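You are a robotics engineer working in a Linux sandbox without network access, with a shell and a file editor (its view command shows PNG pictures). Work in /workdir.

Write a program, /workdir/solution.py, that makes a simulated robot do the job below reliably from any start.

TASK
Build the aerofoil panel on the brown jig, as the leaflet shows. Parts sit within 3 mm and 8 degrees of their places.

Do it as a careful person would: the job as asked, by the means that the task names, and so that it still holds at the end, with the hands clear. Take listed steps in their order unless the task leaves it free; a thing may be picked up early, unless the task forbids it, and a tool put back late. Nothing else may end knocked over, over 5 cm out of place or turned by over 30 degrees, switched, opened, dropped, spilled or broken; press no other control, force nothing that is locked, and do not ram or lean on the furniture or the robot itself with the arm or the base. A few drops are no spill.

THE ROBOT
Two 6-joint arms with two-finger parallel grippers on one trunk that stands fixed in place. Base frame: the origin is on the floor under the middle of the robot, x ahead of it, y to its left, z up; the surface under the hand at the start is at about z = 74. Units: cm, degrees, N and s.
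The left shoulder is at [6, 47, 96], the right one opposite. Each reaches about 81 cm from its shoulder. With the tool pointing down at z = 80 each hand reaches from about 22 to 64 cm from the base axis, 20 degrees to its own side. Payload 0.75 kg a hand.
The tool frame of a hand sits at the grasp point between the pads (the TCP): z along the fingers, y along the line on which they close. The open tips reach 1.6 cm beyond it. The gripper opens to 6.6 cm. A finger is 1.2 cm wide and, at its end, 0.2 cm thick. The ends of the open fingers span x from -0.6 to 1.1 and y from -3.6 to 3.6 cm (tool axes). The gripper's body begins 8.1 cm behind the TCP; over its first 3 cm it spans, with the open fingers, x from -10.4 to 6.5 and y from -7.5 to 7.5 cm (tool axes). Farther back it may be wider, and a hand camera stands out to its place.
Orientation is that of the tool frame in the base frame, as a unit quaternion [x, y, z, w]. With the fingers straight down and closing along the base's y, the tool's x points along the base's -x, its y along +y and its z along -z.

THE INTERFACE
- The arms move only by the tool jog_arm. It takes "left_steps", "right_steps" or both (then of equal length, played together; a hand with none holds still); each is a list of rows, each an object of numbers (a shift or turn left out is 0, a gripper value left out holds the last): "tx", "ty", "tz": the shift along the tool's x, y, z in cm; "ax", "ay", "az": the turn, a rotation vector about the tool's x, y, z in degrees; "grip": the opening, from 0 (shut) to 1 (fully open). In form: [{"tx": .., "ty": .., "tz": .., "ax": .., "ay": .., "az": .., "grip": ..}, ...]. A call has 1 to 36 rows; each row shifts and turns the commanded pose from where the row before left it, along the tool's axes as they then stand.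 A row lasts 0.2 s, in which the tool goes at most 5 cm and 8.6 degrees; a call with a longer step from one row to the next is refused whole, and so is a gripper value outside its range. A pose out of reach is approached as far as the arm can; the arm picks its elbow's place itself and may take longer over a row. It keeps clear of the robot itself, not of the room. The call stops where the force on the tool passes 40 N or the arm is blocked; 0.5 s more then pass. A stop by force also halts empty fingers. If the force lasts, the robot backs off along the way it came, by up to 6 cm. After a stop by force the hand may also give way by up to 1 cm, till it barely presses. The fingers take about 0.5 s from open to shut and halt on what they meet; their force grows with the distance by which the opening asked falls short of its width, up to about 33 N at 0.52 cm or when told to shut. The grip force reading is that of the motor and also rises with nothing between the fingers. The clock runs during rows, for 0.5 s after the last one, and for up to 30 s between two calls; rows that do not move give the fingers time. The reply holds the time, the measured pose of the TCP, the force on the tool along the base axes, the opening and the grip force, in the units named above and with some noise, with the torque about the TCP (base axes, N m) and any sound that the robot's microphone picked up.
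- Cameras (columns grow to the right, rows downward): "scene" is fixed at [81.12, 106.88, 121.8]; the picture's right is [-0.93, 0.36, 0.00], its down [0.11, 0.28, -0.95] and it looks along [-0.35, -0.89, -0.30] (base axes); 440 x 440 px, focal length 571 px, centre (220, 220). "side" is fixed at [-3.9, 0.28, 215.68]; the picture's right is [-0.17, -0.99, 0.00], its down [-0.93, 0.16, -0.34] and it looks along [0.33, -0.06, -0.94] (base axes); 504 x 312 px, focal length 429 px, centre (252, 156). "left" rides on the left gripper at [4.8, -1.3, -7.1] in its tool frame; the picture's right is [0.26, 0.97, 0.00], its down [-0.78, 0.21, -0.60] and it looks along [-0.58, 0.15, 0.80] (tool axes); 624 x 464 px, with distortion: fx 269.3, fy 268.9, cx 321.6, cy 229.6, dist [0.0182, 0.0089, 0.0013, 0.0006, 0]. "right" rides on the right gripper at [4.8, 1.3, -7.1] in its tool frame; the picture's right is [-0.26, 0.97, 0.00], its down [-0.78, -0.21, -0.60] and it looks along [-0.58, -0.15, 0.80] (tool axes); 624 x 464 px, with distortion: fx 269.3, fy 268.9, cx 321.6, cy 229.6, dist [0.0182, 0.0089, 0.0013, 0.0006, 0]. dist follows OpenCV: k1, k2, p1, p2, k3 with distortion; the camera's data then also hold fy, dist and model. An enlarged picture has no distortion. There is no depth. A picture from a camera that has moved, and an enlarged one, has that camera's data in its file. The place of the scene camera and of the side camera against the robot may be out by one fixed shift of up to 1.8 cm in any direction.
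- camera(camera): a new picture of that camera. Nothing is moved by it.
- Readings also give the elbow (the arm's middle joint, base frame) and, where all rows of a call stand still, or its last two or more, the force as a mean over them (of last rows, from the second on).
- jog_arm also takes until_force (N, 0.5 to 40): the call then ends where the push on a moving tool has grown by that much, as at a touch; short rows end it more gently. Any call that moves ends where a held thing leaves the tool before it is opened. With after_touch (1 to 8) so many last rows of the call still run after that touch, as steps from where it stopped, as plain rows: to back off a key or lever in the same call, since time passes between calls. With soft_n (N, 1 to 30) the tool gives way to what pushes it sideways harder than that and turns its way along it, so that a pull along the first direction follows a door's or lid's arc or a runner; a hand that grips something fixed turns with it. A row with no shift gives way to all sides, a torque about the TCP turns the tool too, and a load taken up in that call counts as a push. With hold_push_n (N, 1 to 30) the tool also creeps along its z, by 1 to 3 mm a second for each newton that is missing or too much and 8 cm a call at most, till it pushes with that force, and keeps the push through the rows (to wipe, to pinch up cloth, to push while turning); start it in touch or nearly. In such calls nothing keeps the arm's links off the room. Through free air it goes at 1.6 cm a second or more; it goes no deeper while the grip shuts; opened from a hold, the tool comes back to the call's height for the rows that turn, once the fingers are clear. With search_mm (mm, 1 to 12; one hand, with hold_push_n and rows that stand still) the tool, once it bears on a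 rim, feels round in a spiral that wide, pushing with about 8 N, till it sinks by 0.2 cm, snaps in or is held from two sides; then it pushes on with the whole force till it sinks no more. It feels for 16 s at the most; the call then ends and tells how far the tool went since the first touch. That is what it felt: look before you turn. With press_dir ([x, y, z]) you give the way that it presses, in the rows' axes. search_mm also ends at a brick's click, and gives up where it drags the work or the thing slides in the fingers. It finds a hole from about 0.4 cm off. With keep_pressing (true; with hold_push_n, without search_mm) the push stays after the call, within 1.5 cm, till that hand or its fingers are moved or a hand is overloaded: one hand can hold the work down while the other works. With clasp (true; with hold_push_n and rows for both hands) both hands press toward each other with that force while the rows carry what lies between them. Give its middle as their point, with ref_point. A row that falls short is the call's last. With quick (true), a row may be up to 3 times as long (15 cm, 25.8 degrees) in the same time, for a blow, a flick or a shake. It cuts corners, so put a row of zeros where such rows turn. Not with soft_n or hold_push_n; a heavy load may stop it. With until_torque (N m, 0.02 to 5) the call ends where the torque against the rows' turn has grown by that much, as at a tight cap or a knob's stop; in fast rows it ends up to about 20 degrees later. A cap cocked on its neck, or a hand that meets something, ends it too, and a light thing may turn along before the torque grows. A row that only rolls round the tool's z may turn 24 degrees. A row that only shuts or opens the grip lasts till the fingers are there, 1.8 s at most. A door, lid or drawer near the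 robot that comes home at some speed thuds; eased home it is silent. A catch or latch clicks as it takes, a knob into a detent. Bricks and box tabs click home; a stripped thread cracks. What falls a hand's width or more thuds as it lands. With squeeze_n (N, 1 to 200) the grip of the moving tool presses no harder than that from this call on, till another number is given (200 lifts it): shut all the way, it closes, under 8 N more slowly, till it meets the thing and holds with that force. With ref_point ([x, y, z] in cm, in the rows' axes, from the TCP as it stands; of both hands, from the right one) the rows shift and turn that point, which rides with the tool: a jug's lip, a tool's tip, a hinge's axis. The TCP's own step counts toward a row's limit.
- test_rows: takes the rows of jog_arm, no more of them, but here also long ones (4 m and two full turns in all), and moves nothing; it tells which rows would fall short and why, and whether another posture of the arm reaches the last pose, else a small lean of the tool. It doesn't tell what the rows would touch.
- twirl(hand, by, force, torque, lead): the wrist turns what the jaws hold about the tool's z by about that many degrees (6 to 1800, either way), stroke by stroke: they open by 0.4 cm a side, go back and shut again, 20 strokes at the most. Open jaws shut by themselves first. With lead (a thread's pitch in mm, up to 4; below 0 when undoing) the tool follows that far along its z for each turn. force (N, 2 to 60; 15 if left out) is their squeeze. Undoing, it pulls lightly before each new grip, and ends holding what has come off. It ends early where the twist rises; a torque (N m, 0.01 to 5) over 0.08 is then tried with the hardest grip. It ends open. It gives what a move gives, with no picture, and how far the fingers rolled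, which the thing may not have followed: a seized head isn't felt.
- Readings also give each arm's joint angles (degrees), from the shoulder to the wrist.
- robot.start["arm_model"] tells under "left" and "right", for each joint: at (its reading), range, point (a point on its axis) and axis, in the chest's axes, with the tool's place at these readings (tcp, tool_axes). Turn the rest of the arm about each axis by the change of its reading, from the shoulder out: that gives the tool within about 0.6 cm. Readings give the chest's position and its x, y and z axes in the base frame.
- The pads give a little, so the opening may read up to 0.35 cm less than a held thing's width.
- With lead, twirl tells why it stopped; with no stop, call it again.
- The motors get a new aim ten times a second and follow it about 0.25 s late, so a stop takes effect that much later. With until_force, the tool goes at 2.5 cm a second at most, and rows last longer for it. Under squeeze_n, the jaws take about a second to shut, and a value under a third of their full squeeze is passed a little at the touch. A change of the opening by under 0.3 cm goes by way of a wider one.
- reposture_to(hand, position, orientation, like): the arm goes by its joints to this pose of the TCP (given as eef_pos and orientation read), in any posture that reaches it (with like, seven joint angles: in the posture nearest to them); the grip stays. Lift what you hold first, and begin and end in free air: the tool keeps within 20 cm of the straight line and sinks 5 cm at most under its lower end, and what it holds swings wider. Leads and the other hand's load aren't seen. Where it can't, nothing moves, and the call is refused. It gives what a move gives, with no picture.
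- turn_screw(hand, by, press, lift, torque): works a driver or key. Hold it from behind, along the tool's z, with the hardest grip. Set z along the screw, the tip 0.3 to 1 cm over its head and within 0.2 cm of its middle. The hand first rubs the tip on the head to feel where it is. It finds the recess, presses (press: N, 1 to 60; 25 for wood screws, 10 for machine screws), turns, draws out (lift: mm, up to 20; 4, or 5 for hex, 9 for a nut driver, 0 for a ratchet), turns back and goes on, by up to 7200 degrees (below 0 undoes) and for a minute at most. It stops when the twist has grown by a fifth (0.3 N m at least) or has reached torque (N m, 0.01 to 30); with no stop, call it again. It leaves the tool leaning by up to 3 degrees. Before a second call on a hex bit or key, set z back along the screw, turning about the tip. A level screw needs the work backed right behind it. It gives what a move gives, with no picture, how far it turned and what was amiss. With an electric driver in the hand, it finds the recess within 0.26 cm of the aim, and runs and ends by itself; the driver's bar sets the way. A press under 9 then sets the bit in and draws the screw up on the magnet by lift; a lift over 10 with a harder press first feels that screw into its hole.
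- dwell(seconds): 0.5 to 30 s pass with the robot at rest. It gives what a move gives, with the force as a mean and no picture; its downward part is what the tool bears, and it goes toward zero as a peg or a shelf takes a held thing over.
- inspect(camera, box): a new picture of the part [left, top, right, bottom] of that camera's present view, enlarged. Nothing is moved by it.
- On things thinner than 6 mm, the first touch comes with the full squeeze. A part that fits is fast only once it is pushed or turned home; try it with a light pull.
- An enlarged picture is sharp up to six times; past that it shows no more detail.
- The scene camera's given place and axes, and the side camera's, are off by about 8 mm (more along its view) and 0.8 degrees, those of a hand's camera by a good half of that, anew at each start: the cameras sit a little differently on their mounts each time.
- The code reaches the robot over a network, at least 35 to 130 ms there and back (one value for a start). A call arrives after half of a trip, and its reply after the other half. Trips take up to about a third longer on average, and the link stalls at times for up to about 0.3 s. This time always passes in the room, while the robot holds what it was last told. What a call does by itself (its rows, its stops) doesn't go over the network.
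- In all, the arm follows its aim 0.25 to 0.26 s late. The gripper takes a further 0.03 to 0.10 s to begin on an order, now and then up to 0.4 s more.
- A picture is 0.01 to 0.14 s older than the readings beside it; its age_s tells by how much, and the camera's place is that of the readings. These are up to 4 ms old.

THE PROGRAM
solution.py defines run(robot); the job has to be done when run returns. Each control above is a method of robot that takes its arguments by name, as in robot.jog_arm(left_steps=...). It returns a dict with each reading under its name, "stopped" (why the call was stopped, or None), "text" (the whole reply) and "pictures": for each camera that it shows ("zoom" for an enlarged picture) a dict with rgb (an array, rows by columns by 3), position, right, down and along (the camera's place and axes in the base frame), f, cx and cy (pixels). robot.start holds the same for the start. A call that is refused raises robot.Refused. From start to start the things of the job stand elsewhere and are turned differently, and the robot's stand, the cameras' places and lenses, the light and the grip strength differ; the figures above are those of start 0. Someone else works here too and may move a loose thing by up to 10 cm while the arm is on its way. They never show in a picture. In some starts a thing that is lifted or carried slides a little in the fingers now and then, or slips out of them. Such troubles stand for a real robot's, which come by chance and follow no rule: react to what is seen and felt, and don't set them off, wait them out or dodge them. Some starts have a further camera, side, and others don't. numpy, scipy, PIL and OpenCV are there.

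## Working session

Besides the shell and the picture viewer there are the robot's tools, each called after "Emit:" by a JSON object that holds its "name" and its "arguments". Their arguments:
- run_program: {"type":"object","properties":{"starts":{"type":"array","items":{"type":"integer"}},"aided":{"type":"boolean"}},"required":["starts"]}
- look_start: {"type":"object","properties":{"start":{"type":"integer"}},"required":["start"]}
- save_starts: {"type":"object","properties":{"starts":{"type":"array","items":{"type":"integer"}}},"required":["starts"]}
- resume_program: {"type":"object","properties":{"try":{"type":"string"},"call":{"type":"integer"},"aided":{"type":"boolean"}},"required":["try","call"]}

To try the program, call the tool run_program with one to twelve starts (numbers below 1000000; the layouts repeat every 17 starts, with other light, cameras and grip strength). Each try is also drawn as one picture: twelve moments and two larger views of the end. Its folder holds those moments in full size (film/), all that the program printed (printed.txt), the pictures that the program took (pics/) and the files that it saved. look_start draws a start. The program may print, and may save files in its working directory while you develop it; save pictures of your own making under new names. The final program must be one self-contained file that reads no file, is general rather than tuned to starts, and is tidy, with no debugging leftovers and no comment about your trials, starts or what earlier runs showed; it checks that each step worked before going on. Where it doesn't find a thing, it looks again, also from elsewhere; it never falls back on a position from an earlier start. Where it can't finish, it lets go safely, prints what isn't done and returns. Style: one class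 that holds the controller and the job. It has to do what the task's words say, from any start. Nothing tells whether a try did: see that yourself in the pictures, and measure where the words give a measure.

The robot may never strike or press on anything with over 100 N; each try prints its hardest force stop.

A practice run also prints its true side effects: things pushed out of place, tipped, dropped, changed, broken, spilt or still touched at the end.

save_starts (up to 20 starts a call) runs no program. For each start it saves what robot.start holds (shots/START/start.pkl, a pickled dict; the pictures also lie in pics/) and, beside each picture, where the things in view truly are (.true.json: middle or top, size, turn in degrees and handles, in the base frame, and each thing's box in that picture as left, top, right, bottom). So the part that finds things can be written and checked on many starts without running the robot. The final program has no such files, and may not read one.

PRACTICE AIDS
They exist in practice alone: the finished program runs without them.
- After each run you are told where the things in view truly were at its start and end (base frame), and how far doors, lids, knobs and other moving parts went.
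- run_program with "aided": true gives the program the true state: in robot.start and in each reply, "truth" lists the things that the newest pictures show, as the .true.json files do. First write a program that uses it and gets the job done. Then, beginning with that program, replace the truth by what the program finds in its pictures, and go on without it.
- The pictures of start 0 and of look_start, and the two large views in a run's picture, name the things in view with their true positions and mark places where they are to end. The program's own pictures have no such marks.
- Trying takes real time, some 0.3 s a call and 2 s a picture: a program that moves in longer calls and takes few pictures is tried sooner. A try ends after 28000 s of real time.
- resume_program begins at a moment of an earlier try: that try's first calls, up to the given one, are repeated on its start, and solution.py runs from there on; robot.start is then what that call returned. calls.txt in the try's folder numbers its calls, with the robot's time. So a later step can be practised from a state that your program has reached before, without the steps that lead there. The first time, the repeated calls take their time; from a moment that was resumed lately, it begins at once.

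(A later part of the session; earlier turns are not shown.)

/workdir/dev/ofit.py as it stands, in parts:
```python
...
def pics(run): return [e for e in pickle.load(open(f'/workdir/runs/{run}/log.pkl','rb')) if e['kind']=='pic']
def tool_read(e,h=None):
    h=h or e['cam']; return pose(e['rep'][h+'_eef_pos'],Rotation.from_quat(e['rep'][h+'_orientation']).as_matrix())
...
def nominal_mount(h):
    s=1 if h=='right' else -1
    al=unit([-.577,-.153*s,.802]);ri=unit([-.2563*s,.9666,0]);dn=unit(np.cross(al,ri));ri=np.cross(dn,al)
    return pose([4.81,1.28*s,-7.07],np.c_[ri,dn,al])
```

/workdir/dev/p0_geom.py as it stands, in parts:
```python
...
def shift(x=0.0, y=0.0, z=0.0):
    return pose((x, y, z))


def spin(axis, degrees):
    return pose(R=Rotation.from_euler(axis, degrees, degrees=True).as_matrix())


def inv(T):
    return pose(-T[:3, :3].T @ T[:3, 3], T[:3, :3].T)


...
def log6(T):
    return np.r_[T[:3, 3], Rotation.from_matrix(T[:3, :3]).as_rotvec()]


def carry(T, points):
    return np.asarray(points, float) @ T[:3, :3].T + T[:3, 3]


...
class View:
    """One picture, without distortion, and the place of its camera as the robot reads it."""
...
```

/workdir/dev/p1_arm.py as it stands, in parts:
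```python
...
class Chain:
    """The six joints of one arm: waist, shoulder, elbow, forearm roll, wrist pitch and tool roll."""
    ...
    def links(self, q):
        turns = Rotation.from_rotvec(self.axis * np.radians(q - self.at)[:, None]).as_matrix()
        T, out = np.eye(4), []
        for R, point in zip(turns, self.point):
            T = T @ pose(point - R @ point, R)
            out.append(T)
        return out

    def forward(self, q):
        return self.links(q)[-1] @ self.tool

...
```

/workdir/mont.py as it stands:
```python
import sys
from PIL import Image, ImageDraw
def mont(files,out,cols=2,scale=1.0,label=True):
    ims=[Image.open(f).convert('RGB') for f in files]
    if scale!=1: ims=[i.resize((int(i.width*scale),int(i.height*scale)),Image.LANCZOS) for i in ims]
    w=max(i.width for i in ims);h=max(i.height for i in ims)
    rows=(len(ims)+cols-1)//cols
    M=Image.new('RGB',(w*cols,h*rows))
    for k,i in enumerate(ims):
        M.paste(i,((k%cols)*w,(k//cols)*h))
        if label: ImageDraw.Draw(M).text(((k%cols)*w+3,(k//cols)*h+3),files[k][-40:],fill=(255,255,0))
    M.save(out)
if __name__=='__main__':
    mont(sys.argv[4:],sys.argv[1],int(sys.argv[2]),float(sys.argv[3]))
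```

View /workdir/tmp/m.png

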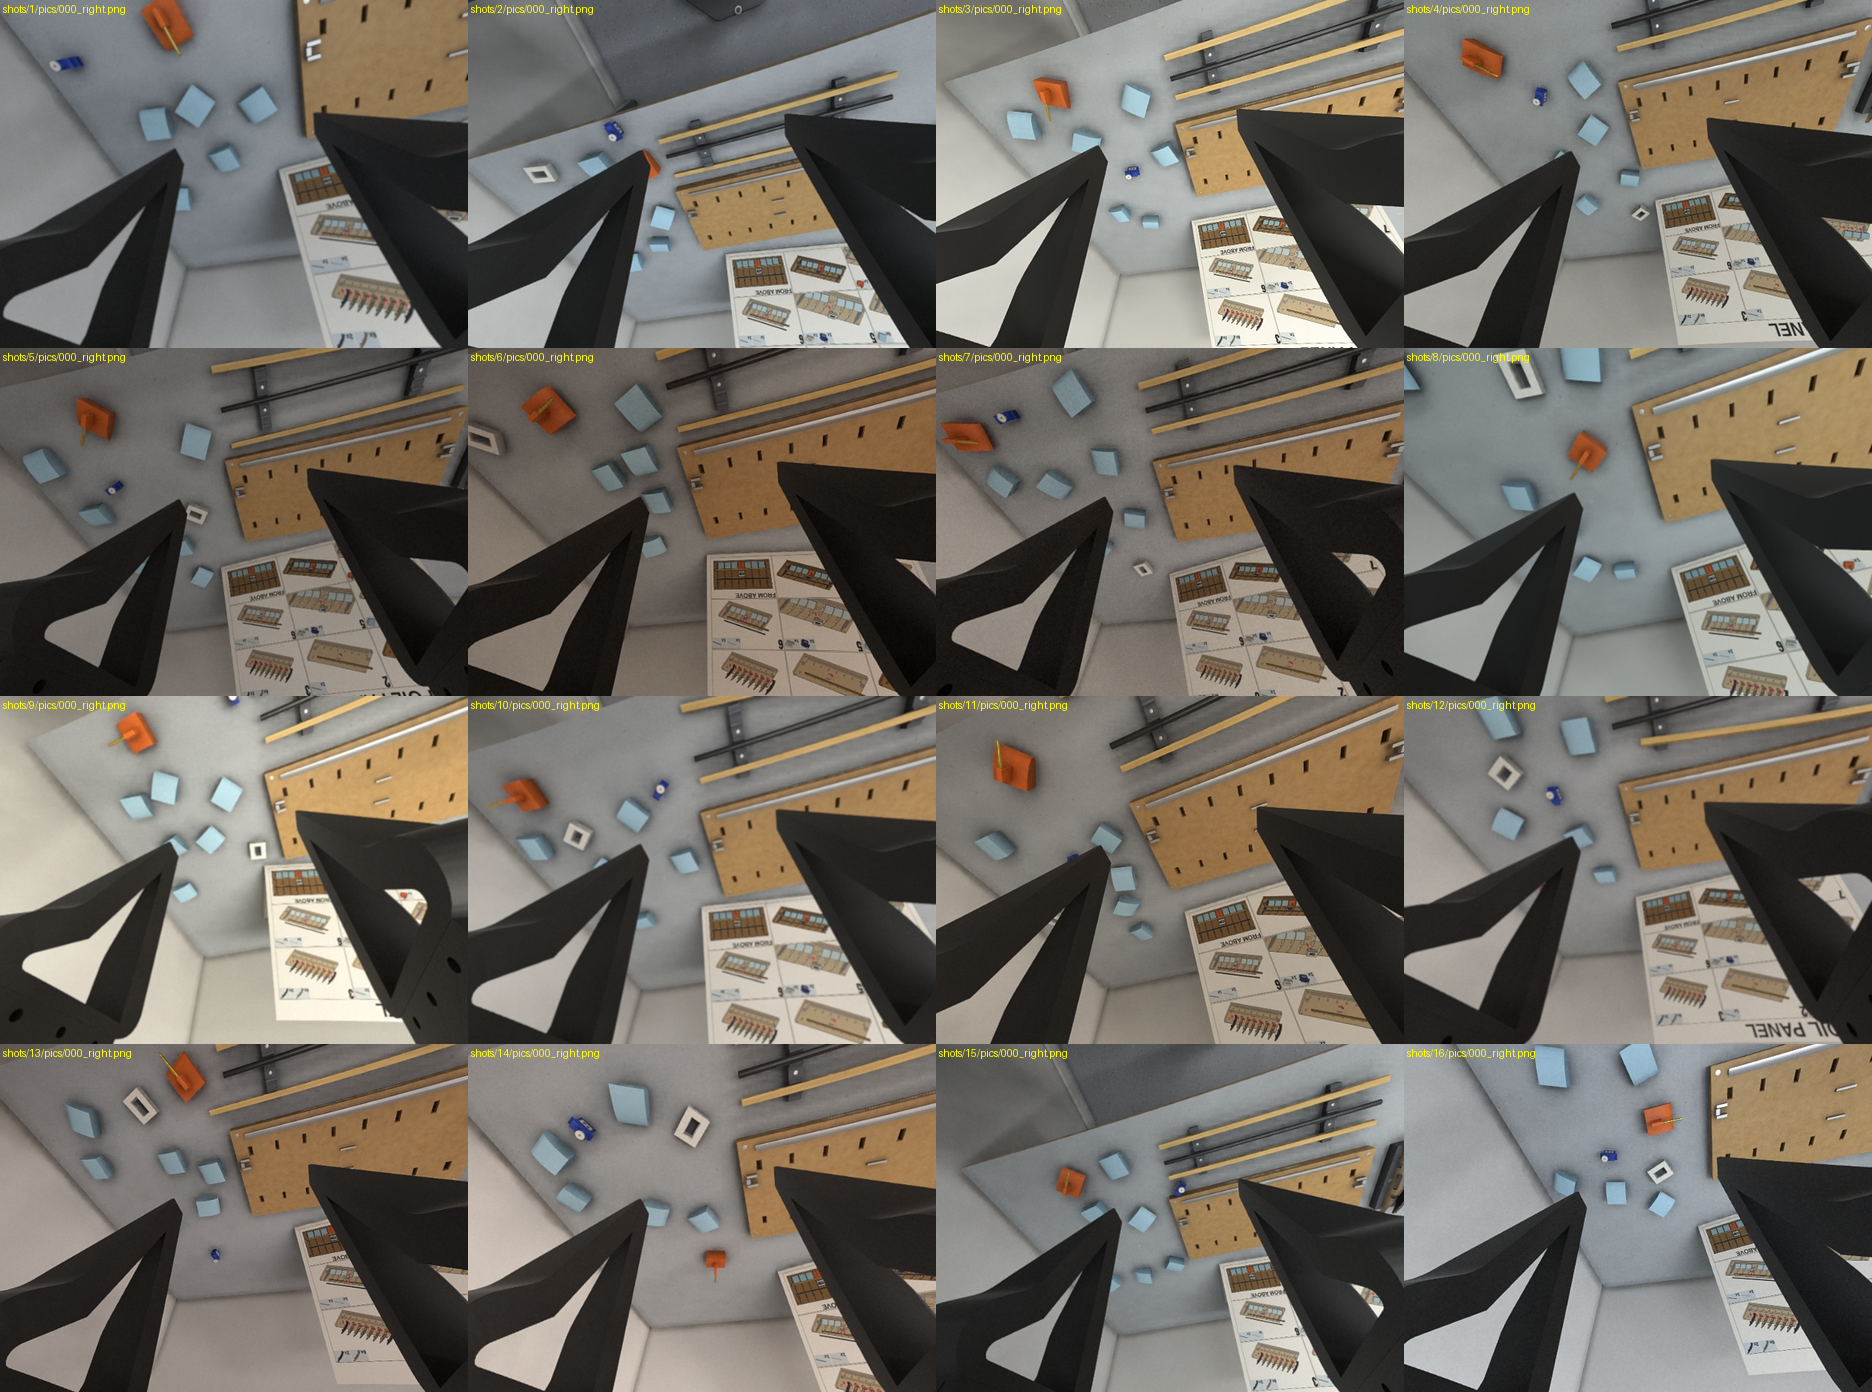

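```bash
cd /workdir/dev; python a4.py >/dev/null; cat e3.py; cd ..; python mont.py tmp/m3.png 2 1 runs/008_start0/s{0,1,2,3}.png
```

```text
def run(robot):
    x=X(robot); t0=time.time()
    x.go('right',[40,-45,90],ori(0,-10))
    x.go('left',[35,30,92],ori(0,-10))
    for h in ('right','left'):
        for g in (1,.75,.5,.25,0):
            x.grip(h,g); x.jog(h,[{},{}]); print(h,g,x.last[h+'_grip_width'],x.last[h+'_gripper_force']); x.pic(h,f'{h[0]}f{int(g*100)}')
            if g in(1,0): x.pic(h,f'{h[0]}z{int(g*100)}',[180,80,470,295])
    x.grip('right',.3); x.grip('left',1)
    x.go('right',[38,-12,88],ori(0,0),hold=2)
    x.go('left',[38,18,98],ori(0,0));x.go('left',[38,12,90],ori(-90,55),hold=2);x.pic('left','s0'); x.show('left'); x.show('right')
    x.go('right',[38,-12,88],ori(90,0),hold=2);x.pic('left','s1')
    x.grip('right',1);x.pic('left','s2')
    x.grip('right',0);x.pic('left','s3')
    # friction
    x.go('left',[30,25,100],ori())
    x.go('right',[44,-14,84],ori(0,20),hold=2)
    p0=np.array([44,-14,84.])
    for ax in range(3):
        d=np.eye(3)[ax]
        for s in list(np.arange(.2,1.7,.2))+list(np.arange(1.4,-1.7,-.2))+list(np.arange(-1.4,.1,.2)):
            x.go('right',p0+s*d)
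    x.done()
```

View /workdir/tmp/m.png

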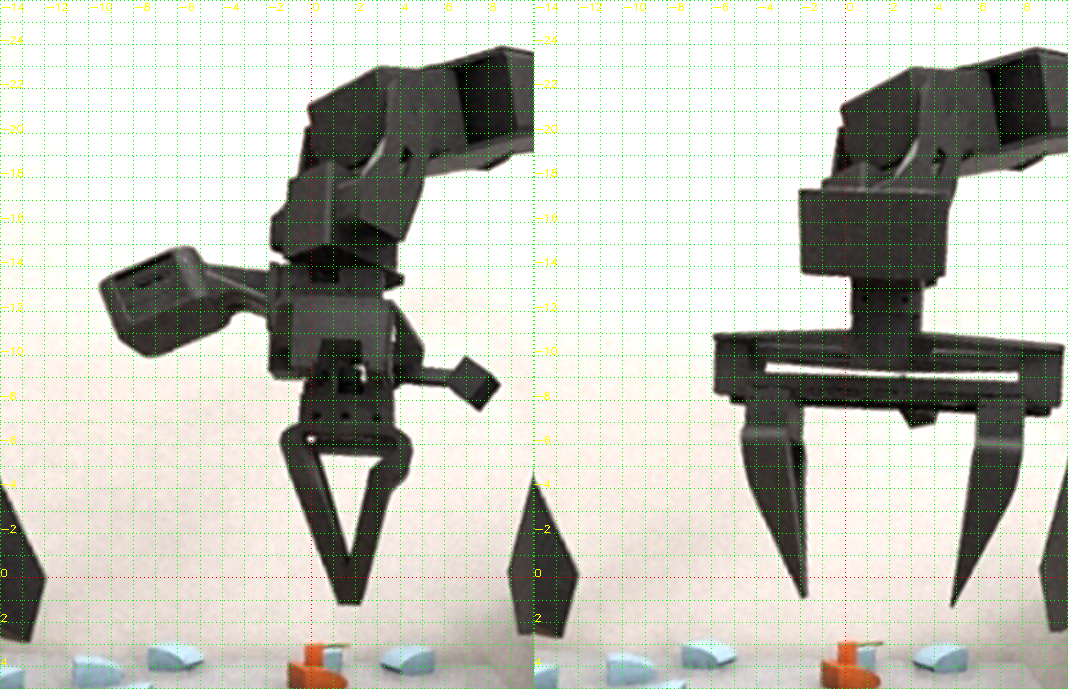

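View /workdir/tmp/m3.png

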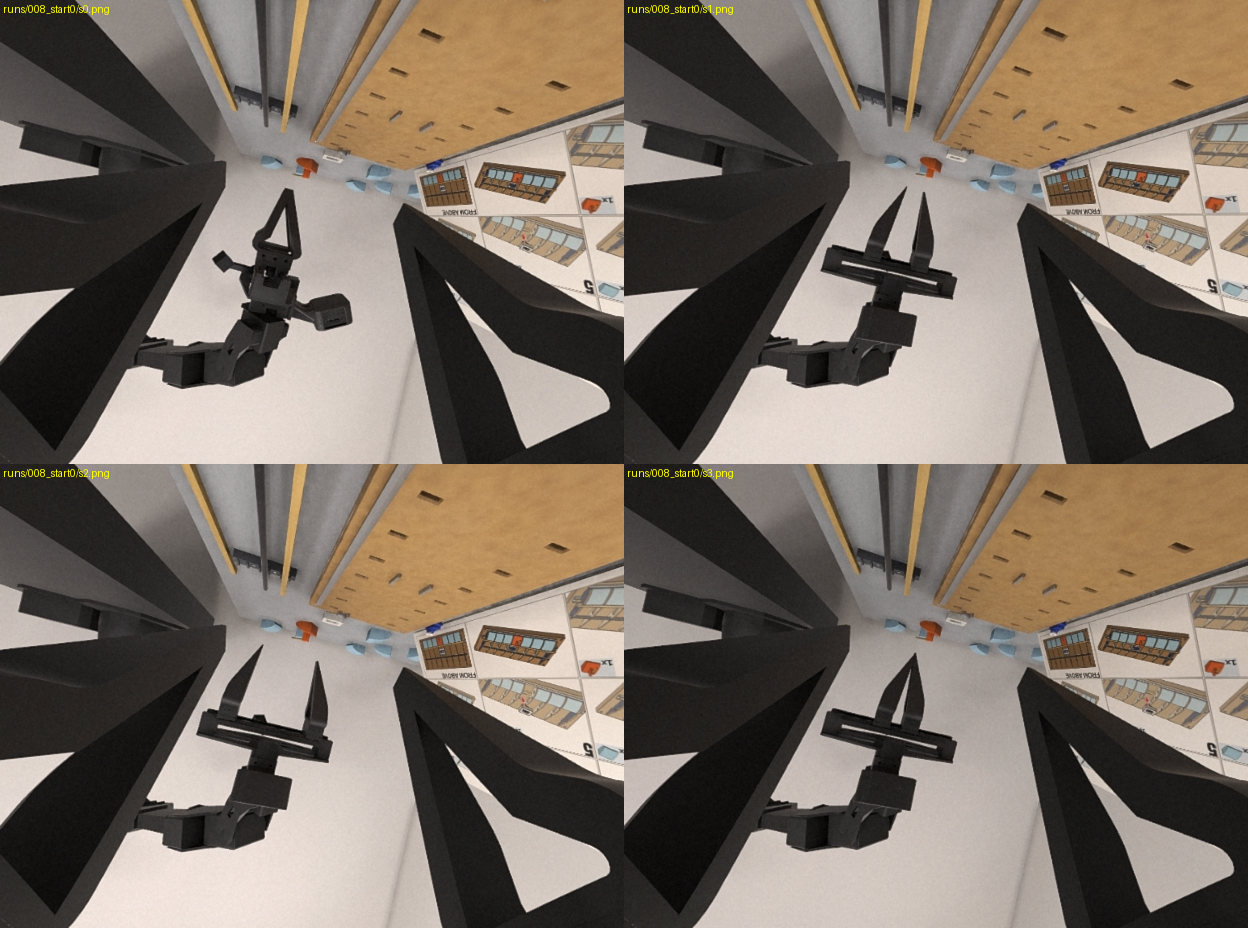

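```bash
cd /workdir/dev; cat > a13.py <<'E'
from ofit import *
exec(open('p1_arm.py').read())
for s in (0,3,9):
    st=pickle.load(open(f'../shots/{s}/start.pkl','rb'))
    for h in('left','right'):
        C=Chain(st['arm_model'][h],np.array(st['chest position']))
        Ls=C.links(np.zeros(6))
        print(h,np.array([carry(L,p) for L,p in zip(Ls,C.point)]).round(2).tolist(),np.array([L[:3,:3]@a for L,a in zip(Ls,C.axis)]).round(3).tolist());print(C.forward(np.zeros(6)).round(3).tolist())
L=pickle.load(open('/workdir/runs/006_start0/log.pkl','rb'))
def tz(a): return spin('z',a)
def FK(q,h):
    return shift(6,47*(1 if h=='left' else -1),96)@tz(q[0])@spin('y',q[1])@shift(6,0,30)@spin('y',q[2])@shift(0,0,30)@tz(q[3])@spin('y',q[4])@tz(q[5])@shift(0,0,20)
print(L[0]['rep']['text'][:1500])
for e in L[1:]:
    if e['kind']!='pic':continue
    h=e['cam'];q=np.array(e['rep'][h+'_joint angles'])[[0,1,3,4,5,6]]
    print(h,q,(log6(inv(FK(q,h))@tool_read(e))*[1,1,1,57.3,57.3,57.3]).round(2),(log6(inv(tool_read(e)@nominal_mount(h))@View(e['pic']).read)*[1,1,1,57.3,57.3,57.3]).round(2))
E
python a13.py
```

```text
left [[6.01, 47.01, 91.21], [6.01, 47.01, 96.02], [11.97, 47.01, 126.02], [11.96, 47.01, 146.02], [11.97, 47.01, 156.02], [11.98, 47.0, 166.49]] [[0.0, 0.0, -1.0], [-0.0, 1.0, -0.0], [-0.0, 1.0, -0.0], [0.0, 0.0, -1.0], [-0.0, 1.0, 0.0], [0.0, 0.0, -1.0]]
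[[1.0, 0.001, -0.001, 11.963], [-0.001, 1.0, -0.0, 47.002], [0.001, 0.0, 1.0, 175.985], [0.0, 0.0, 0.0, 1.0]]
right [[6.01, -46.99, 91.22], [6.01, -46.99, 96.02], [11.96, -46.98, 126.02], [11.96, -46.99, 146.02], [11.96, -46.99, 156.03], [11.96, -46.99, 166.51]] [[0.0, 0.0, 1.0], [0.0, 1.0, -0.0], [0.0, 1.0, 0.0], [-0.0, -0.0, 1.0], [0.0, 1.0, -0.0], [-0.0, 0.0, 1.0]]
[[1.0, -0.001, -0.001, 11.96], [0.001, 1.0, 0.0, -46.99], [0.001, -0.0, 1.0, 176.01], [0.0, 0.0, 0.0, 1.0]]
left [[6.0, 47.0, 91.18], [6.0, 47.0, 95.99], [11.95, 47.0, 125.99], [11.96, 47.0, 145.99], [11.96, 47.0, 155.99], [11.96, 47.0, 166.47]] [[0.0, 0.0, -1.0], [0.0, 1.0, 0.0], [0.0, 1.0, 0.0], [-0.0, -0.0, -1.0], [0.0, 1.0, -0.0], [-0.0, -0.0, -1.0]]
[[1.0, 0.001, -0.001, 11.954], [-0.001, 1.0, 0.0, 47.001], [0.001, -0.0, 1.0, 175.968], [0.0, 0.0, 0.0, 1.0]]
right [[6.0, -47.0, 91.19], [6.0, -47.0, 95.99], [11.95, -47.0, 125.99], [11.96, -47.0, 145.99], [11.96, -47.0, 156.0], [11.96, -47.0, 166.48]] [[0.0, 0.0, 1.0], [-0.0, 1.0, 0.0], [-0.0, 1.0, -0.0], [0.0, -0.0, 1.0], [-0.0, 1.0, -0.0], [0.0, -0.0, 1.0]]
[[1.0, -0.001, -0.001, 11.948], [0.001, 1.0, 0.0, -47.003], [0.001, -0.0, 1.0, 175.97], [0.0, 0.0, 0.0, 1.0]]
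left [[6.0, 47.0, 91.19], [6.0, 47.0, 96.0], [11.95, 47.0, 126.0], [11.96, 47.0, 146.01], [11.96, 47.0, 156.0], [11.96, 47.0, 166.48]] [[0.0, 0.0, -1.0], [0.0, 1.0, 0.0], [0.0, 1.0, 0.0], [-0.0, 0.0, -1.0], [0.0, 1.0, -0.0], [-0.0, -0.0, -1.0]]
[[1.0, 0.001, -0.001, 11.95], [-0.001, 1.0, 0.0, 47.008], [0.001, -0.0, 1.0, 175.97], [0.0, 0.0, 0.0, 1.0]]
right [[6.0, -47.0, 91.2], [6.0, -47.0, 96.0], [11.95, -47.0, 126.01], [11.96, -47.0, 146.0], [11.95, -47.0, 156.01], [11.95, -47.0, 166.49]] [[0.0, 0.0, 1.0], [-0.0, 1.0, -0.0], [-0.0, 1.0, 0.0], [-0.0, -0.0, 1.0], [-0.0, 1.0, -0.0], [-0.0, -0.0, 1.0]]
[[1.0, -0.001, -0.001, 11.932], [0.001, 1.0, -0.0, -46.999], [0.001, 0.0, 1.0, 175.98], [0.0, 0.0, 0.0, 1.0]]
time: 0.0
left_eef_pos: [28.21, 6.66, 107.9]
left_orientation: [0.001, 1.0, 0.01, -0.005]
left_force: [0.1, -0.1, 1.4]
left_torque: [0.01, -0.02, 0.02]
left_grip_width: 6.6
left_gripper_force: 0.0
left_joint angles: [61.1, 23.1, 0.0, 54.2, 0.1, 104.0, 61.0]
left_elbow: [14.31, 31.9, 121.29]
right_eef_pos: [35.63, -21.86, 101.32]
right_orientation: [-0.002, 1.0, -0.006, -0.008]
right_force: [0.4, 0.5, 0.0]
right_torque: [-0.01, -0.03, 0.04]
right_grip_width: 6.6
right_gripper_force: 0.0
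right_joint angles: [40.3, 6.8, 0.0, 90.4, 0.1, 83.9, 40.1]
right_elbow: [13.18, -40.9, 125.08]
chest position: [0.01, 0.01, 96.02]
chest axes: [[1.0, 0.0004, 0.0], [-0.0004, 1.0, 0.0], [0.0, 0.0, 1.0]]
right [48.5 35.2 64.2 -0.1 80.9 48.3] [-0.   -0.04 -0.07 -0.06 -0.01  0.1 ] [-0.01  0.01  0.06  0.04  0.01 -0.05]
right [ 42.3  57.8  27.4  10.1 105.9  44. ] [-0.02 -0.04 -0.07 -0.1  -0.06  0.12] [-0.    0.03  0.07  0.05 -0.07 -0.11]
right [42.1 27.4 87.3  0.1 66.2 42.2] [ 0.01 -0.03  0.    0.04 -0.04 -0.03] [-0.02 -0.01  0.05  0.09 -0.01 -0.07]
right [35.6 30.4 88.1  0.1 61.1 35.7] [ 0.04 -0.03 -0.04 -0.04 -0.07  0.08] [ 0.    0.    0.06  0.14 -0.06 -0.1 ]
right [ 48.2  36.2  80.1 -13.6  54.8  55.2] [ 0.04 -0.03 -0.04  0.04 -0.04 -0.01] [-0.    0.02  0.07  0.07 -0.   -0.04]
right [ 54.9  43.5  70.5 -31.3  52.5  71.4] [-0.   -0.09 -0.01  0.07 -0.01  0.13] [-0.03 -0.02  0.05  0.07  0.02 -0.06]
right [41.1 35.6 73.4  0.1 72.5 -3.6] [ 0.04  0.05 -0.04 -0.06  0.02  0.  ] [-0.06 -0.    0.04 -0.   -0.03 -0.08]
right [ 36.7  38.1  67.    0.2  75.  -53.6] [ 0.05  0.03 -0.06 -0.05 -0.15  0.17] [-0.08  0.    0.02  0.11  0.02 -0.04]
right [ 30.7  35.4  81.8  26.5  53.6 -73.4] [ 0.01 -0.   -0.03 -0.02 -0.1   0.16] [-0.06 -0.   -0.02  0.07  0.02  0.02]
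right [ 34.5  35.6  71.6   0.   73.  -10.5] [ 0.03 -0.01 -0.03 -0.05  0.02 -0.03] [-0.05  0.01  0.01  0.1   0.01  0.09]
right [38.5 34.2 79.7 24.2 53.6 26.5] [ 0.05  0.02 -0.06  0.02 -0.07 -0.03] [-0.05  0.04  0.05  0.11 -0.05  0.01]
right [45.3 43.4 57.4  0.2 79.3 90.5] [-0.02 -0.04 -0.03 -0.01  0.02  0.05] [ 0.04  0.02  0.05  0.01 -0.07 -0.04]
right [ 43.2  52.7  40.    0.1  87.7 132.5] [-0.04  0.03 -0.05 -0.04 -0.13  0.05] [ 0.04  0.    0.06  0.06 -0.07  0.  ]
right [44.  40.  58.1  0.1 82.8 89.7] [-0.05 -0.04 -0.03 -0.03 -0.1   0.08] [ 0.01  0.04  0.04  0.07 -0.05 -0.1 ]
right [48.6 36.7 63.8 -0.1 80.6 49.5] [ 0.04 -0.03 -0.03  0.02 -0.07  0.03] [-0.02  0.04  0.06  0.08  0.   -0.04]
left [51.4 42.8 51.   0.4 86.4 51.3] [  0.09 -85.59  -0.25   0.21  -0.09   0.19] [-0.1  -0.02 -0.04  0.06 -0.02 -0.04]
left [48.8 53.8 45.7  0.3 80.8 48.7] [  0.08 -86.24  -0.03  -0.03  -0.08   0.05] [-0.12  0.02 -0.06  0.15 -0.02  0.03]
left [ 57.6  51.4  56.1 -23.5  61.9  66.9] [  0.15 -93.59   1.28  -1.64  -0.09   0.19] [-0.1  -0.01 -0.03  0.06 -0.05  0.07]
left [48.9 53.4 42.8  0.4 84.1  3.5] [ 61.69 -60.87  -0.13   0.08   0.02  90.65] [-0.08  0.07  0.01  0.02 -0.08 -0.04]
left [ 43.2  53.5  40.7   0.4  86.9 -46.6] [ 78.51  -0.34   0.54  -1.35  -0.03 179.45] [-0.04  0.14  0.02 -0.02 -0.04  0.04]
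left [ 39.7  45.9  59.1  22.   61.6 -58.5] [  78.66    0.32  -35.64  -74.12   -0.07 -163.58] [-0.05  0.08  0.08  0.06  0.02 -0.06]
left [36.6 19.2 96.5  0.8 65.  35.5] [  0.68 -50.81  -0.22   0.39  -0.07   1.45] [-0.12  0.02 -0.04  0.04  0.01  0.07]
left [31.3 25.8 95.   0.8 59.7 30.8] [  0.12 -46.19  -0.33   0.67  -0.1    0.21] [-0.1  -0.   -0.03  0.1  -0.   -0.  ]
```

```bash
cd /workdir/dev; python - <<'E'
from ofit import *
E={e['name']:e for e in pics('007_start0')}
for n in('a0','a1','a2'):
    print({k:v for k,v in E[n]['pic'].items() if k!='rgb'},E[n]['pic']['rgb'].shape,E[n]['box'])
L=pickle.load(open('/workdir/runs/008_start0/log.pkl','rb'))
for e in L[1:6]:
    print(e['rep']['text'][-300:]);print('---')
print(L[3]['rep'].keys())
E
head -5 ../runs/008_start0/calls.txt; ls ../runs/008_start0/pics | head -4; cat ../runs/008_start0/pics/*right.json | head -c 600
```

```text
{'position': array([42.35,  4.21, 89.55]), 'right': array([-0.247,  0.968,  0.049]), 'down': array([0.888, 0.206, 0.411]), 'along': array([ 0.388,  0.145, -0.91 ]), 'f': 269.3, 'cx': 321.6, 'cy': 229.6, 'fy': 268.9, 'dist': array([0.018, 0.009, 0.001, 0.001, 0.   ]), 'model': 'radial', 'age_s': 0.132} (464, 624, 3) None
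{'position': array([42.35,  4.21, 89.55]), 'right': array([-0.247,  0.968,  0.049]), 'down': array([0.888, 0.206, 0.411]), 'along': array([ 0.388,  0.145, -0.91 ]), 'f': 1040.3, 'cx': 91.8, 'cy': 572.5, 'age_s': 0.106} (458, 624, 3) [np.float64(299.40833676175237), np.float64(81.92705438656468), np.float64(459.40833676175237), np.float64(200.32705438656467)]
{'position': array([42.35,  4.21, 89.55]), 'right': array([-0.247,  0.968,  0.049]), 'down': array([0.888, 0.206, 0.411]), 'along': array([ 0.388,  0.145, -0.91 ]), 'f': 1404.5, 'cx': 460.6, 'cy': 938.6, 'age_s': 0.13} (458, 624, 3) [np.float64(233.5099174774747), np.float64(49.06510238399054), np.float64(353.5099174774747), np.float64(137.86510238399055)]
rip_width: 6.6
right_gripper_force: 0.1
right_joint angles: [3.2, 10.1, 0.0, 109.2, 1.3, 70.7, 2.8]
right_elbow: [17.09, -46.39, 124.5]
right joints allow a turn about the tool's z of: [170.0, -170.0]
chest position: [0.01, 0.01, 96.02]
chest axes: [[1.0, 0.0, 0.0], [0.0, 1.0, 0.0], [0.0, 0.0, 1.0]]
---
grip_width: 6.6
right_gripper_force: 0.1
right_joint angles: [3.2, 10.2, 0.0, 109.1, 1.3, 70.6, 2.5]
right_elbow: [17.2, -46.39, 124.48]
left joints allow a turn about the tool's z of: [200.0, -150.0]
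chest position: [0.01, 0.01, 96.02]
chest axes: [[1.0, 0.0, 0.0], [0.0, 1.0, 0.0], [0.0, 0.0, 1.0]]
---
rip_width: 6.6
right_gripper_force: 0.0
right_joint angles: [3.2, 10.2, 0.0, 109.1, 1.3, 70.6, 2.5]
right_elbow: [17.2, -46.39, 124.48]
right joints allow a turn about the tool's z of: [170.0, -170.0]
chest position: [0.01, 0.01, 96.02]
chest axes: [[1.0, 0.0, 0.0], [0.0, 1.0, 0.0], [0.0, 0.0, 1.0]]
---
rip_width: 6.6
right_gripper_force: 0.1
right_joint angles: [3.2, 10.3, 0.0, 109.1, 1.3, 70.6, 2.4]
right_elbow: [17.2, -46.39, 124.48]
right joints allow a turn about the tool's z of: [170.0, -170.0]
chest position: [0.01, 0.01, 96.02]
chest axes: [[1.0, 0.0, 0.0], [0.0, 1.0, 0.0], [0.0, 0.0, 1.0]]
---
rip_width: 6.6
right_gripper_force: 0.1
right_joint angles: [3.2, 10.3, 0.0, 109.1, 1.3, 70.6, 2.4]
right_elbow: [17.2, -46.39, 124.48]
right joints allow a turn about the tool's z of: [170.0, -170.0]
chest position: [0.01, 0.01, 96.02]
chest axes: [[1.0, 0.0, 0.0], [0.0, 1.0, 0.0], [0.0, 0.0, 1.0]]
---
dict_keys(['stopped', 'text', 'time', 'left_eef_pos', 'left_orientation', 'left_force', 'left_mean force', 'left_torque', 'left_grip_width', 'left_gripper_force', 'left_joint angles', 'left_elbow', 'right_eef_pos', 'right_orientation', 'right_force', 'right_mean force', 'right_torque', 'right_grip_width', 'right_gripper_force', 'right_joint angles', 'right_elbow', "right joints allow a turn about the tool's z of", 'chest position', 'chest axes'])
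1 2.4 s jog_arm
2 5.0 s jog_arm
3 5.8 s jog_arm
4 6.9 s jog_arm
5 7.0 s camera
000_left.json
000_left.png
000_right.json
000_right.png
{"position": [30.96, -20.52, 108.41], "right": [0.2531, 0.9673, -0.0158], "down": [0.7859, -0.196, 0.5864], "along": [0.5642, -0.1608, -0.8098], "f": 269.3, "cx": 321.6, "cy": 229.6, "fy": 268.9, "dist": [0.0182, 0.0089, 0.0013, 0.0006, 0], "model": "radial", "age_s": 0.105}{"position": [36.34, -43.57, 97.85], "right": [0.2508, 0.9675, -0.0329], "down": [0.8685, -0.2098, 0.4491], "along": [0.4276, -0.1413, -0.8928], "f": 269.3, "cx": 321.6, "cy": 229.6, "fy": 268.9, "dist": [0.0182, 0.0089, 0.0013, 0.0006, 0], "model": "radial", "age_s": 0.104}{"position": [36.4, -43.57, 97.79], "right": [0.25
```

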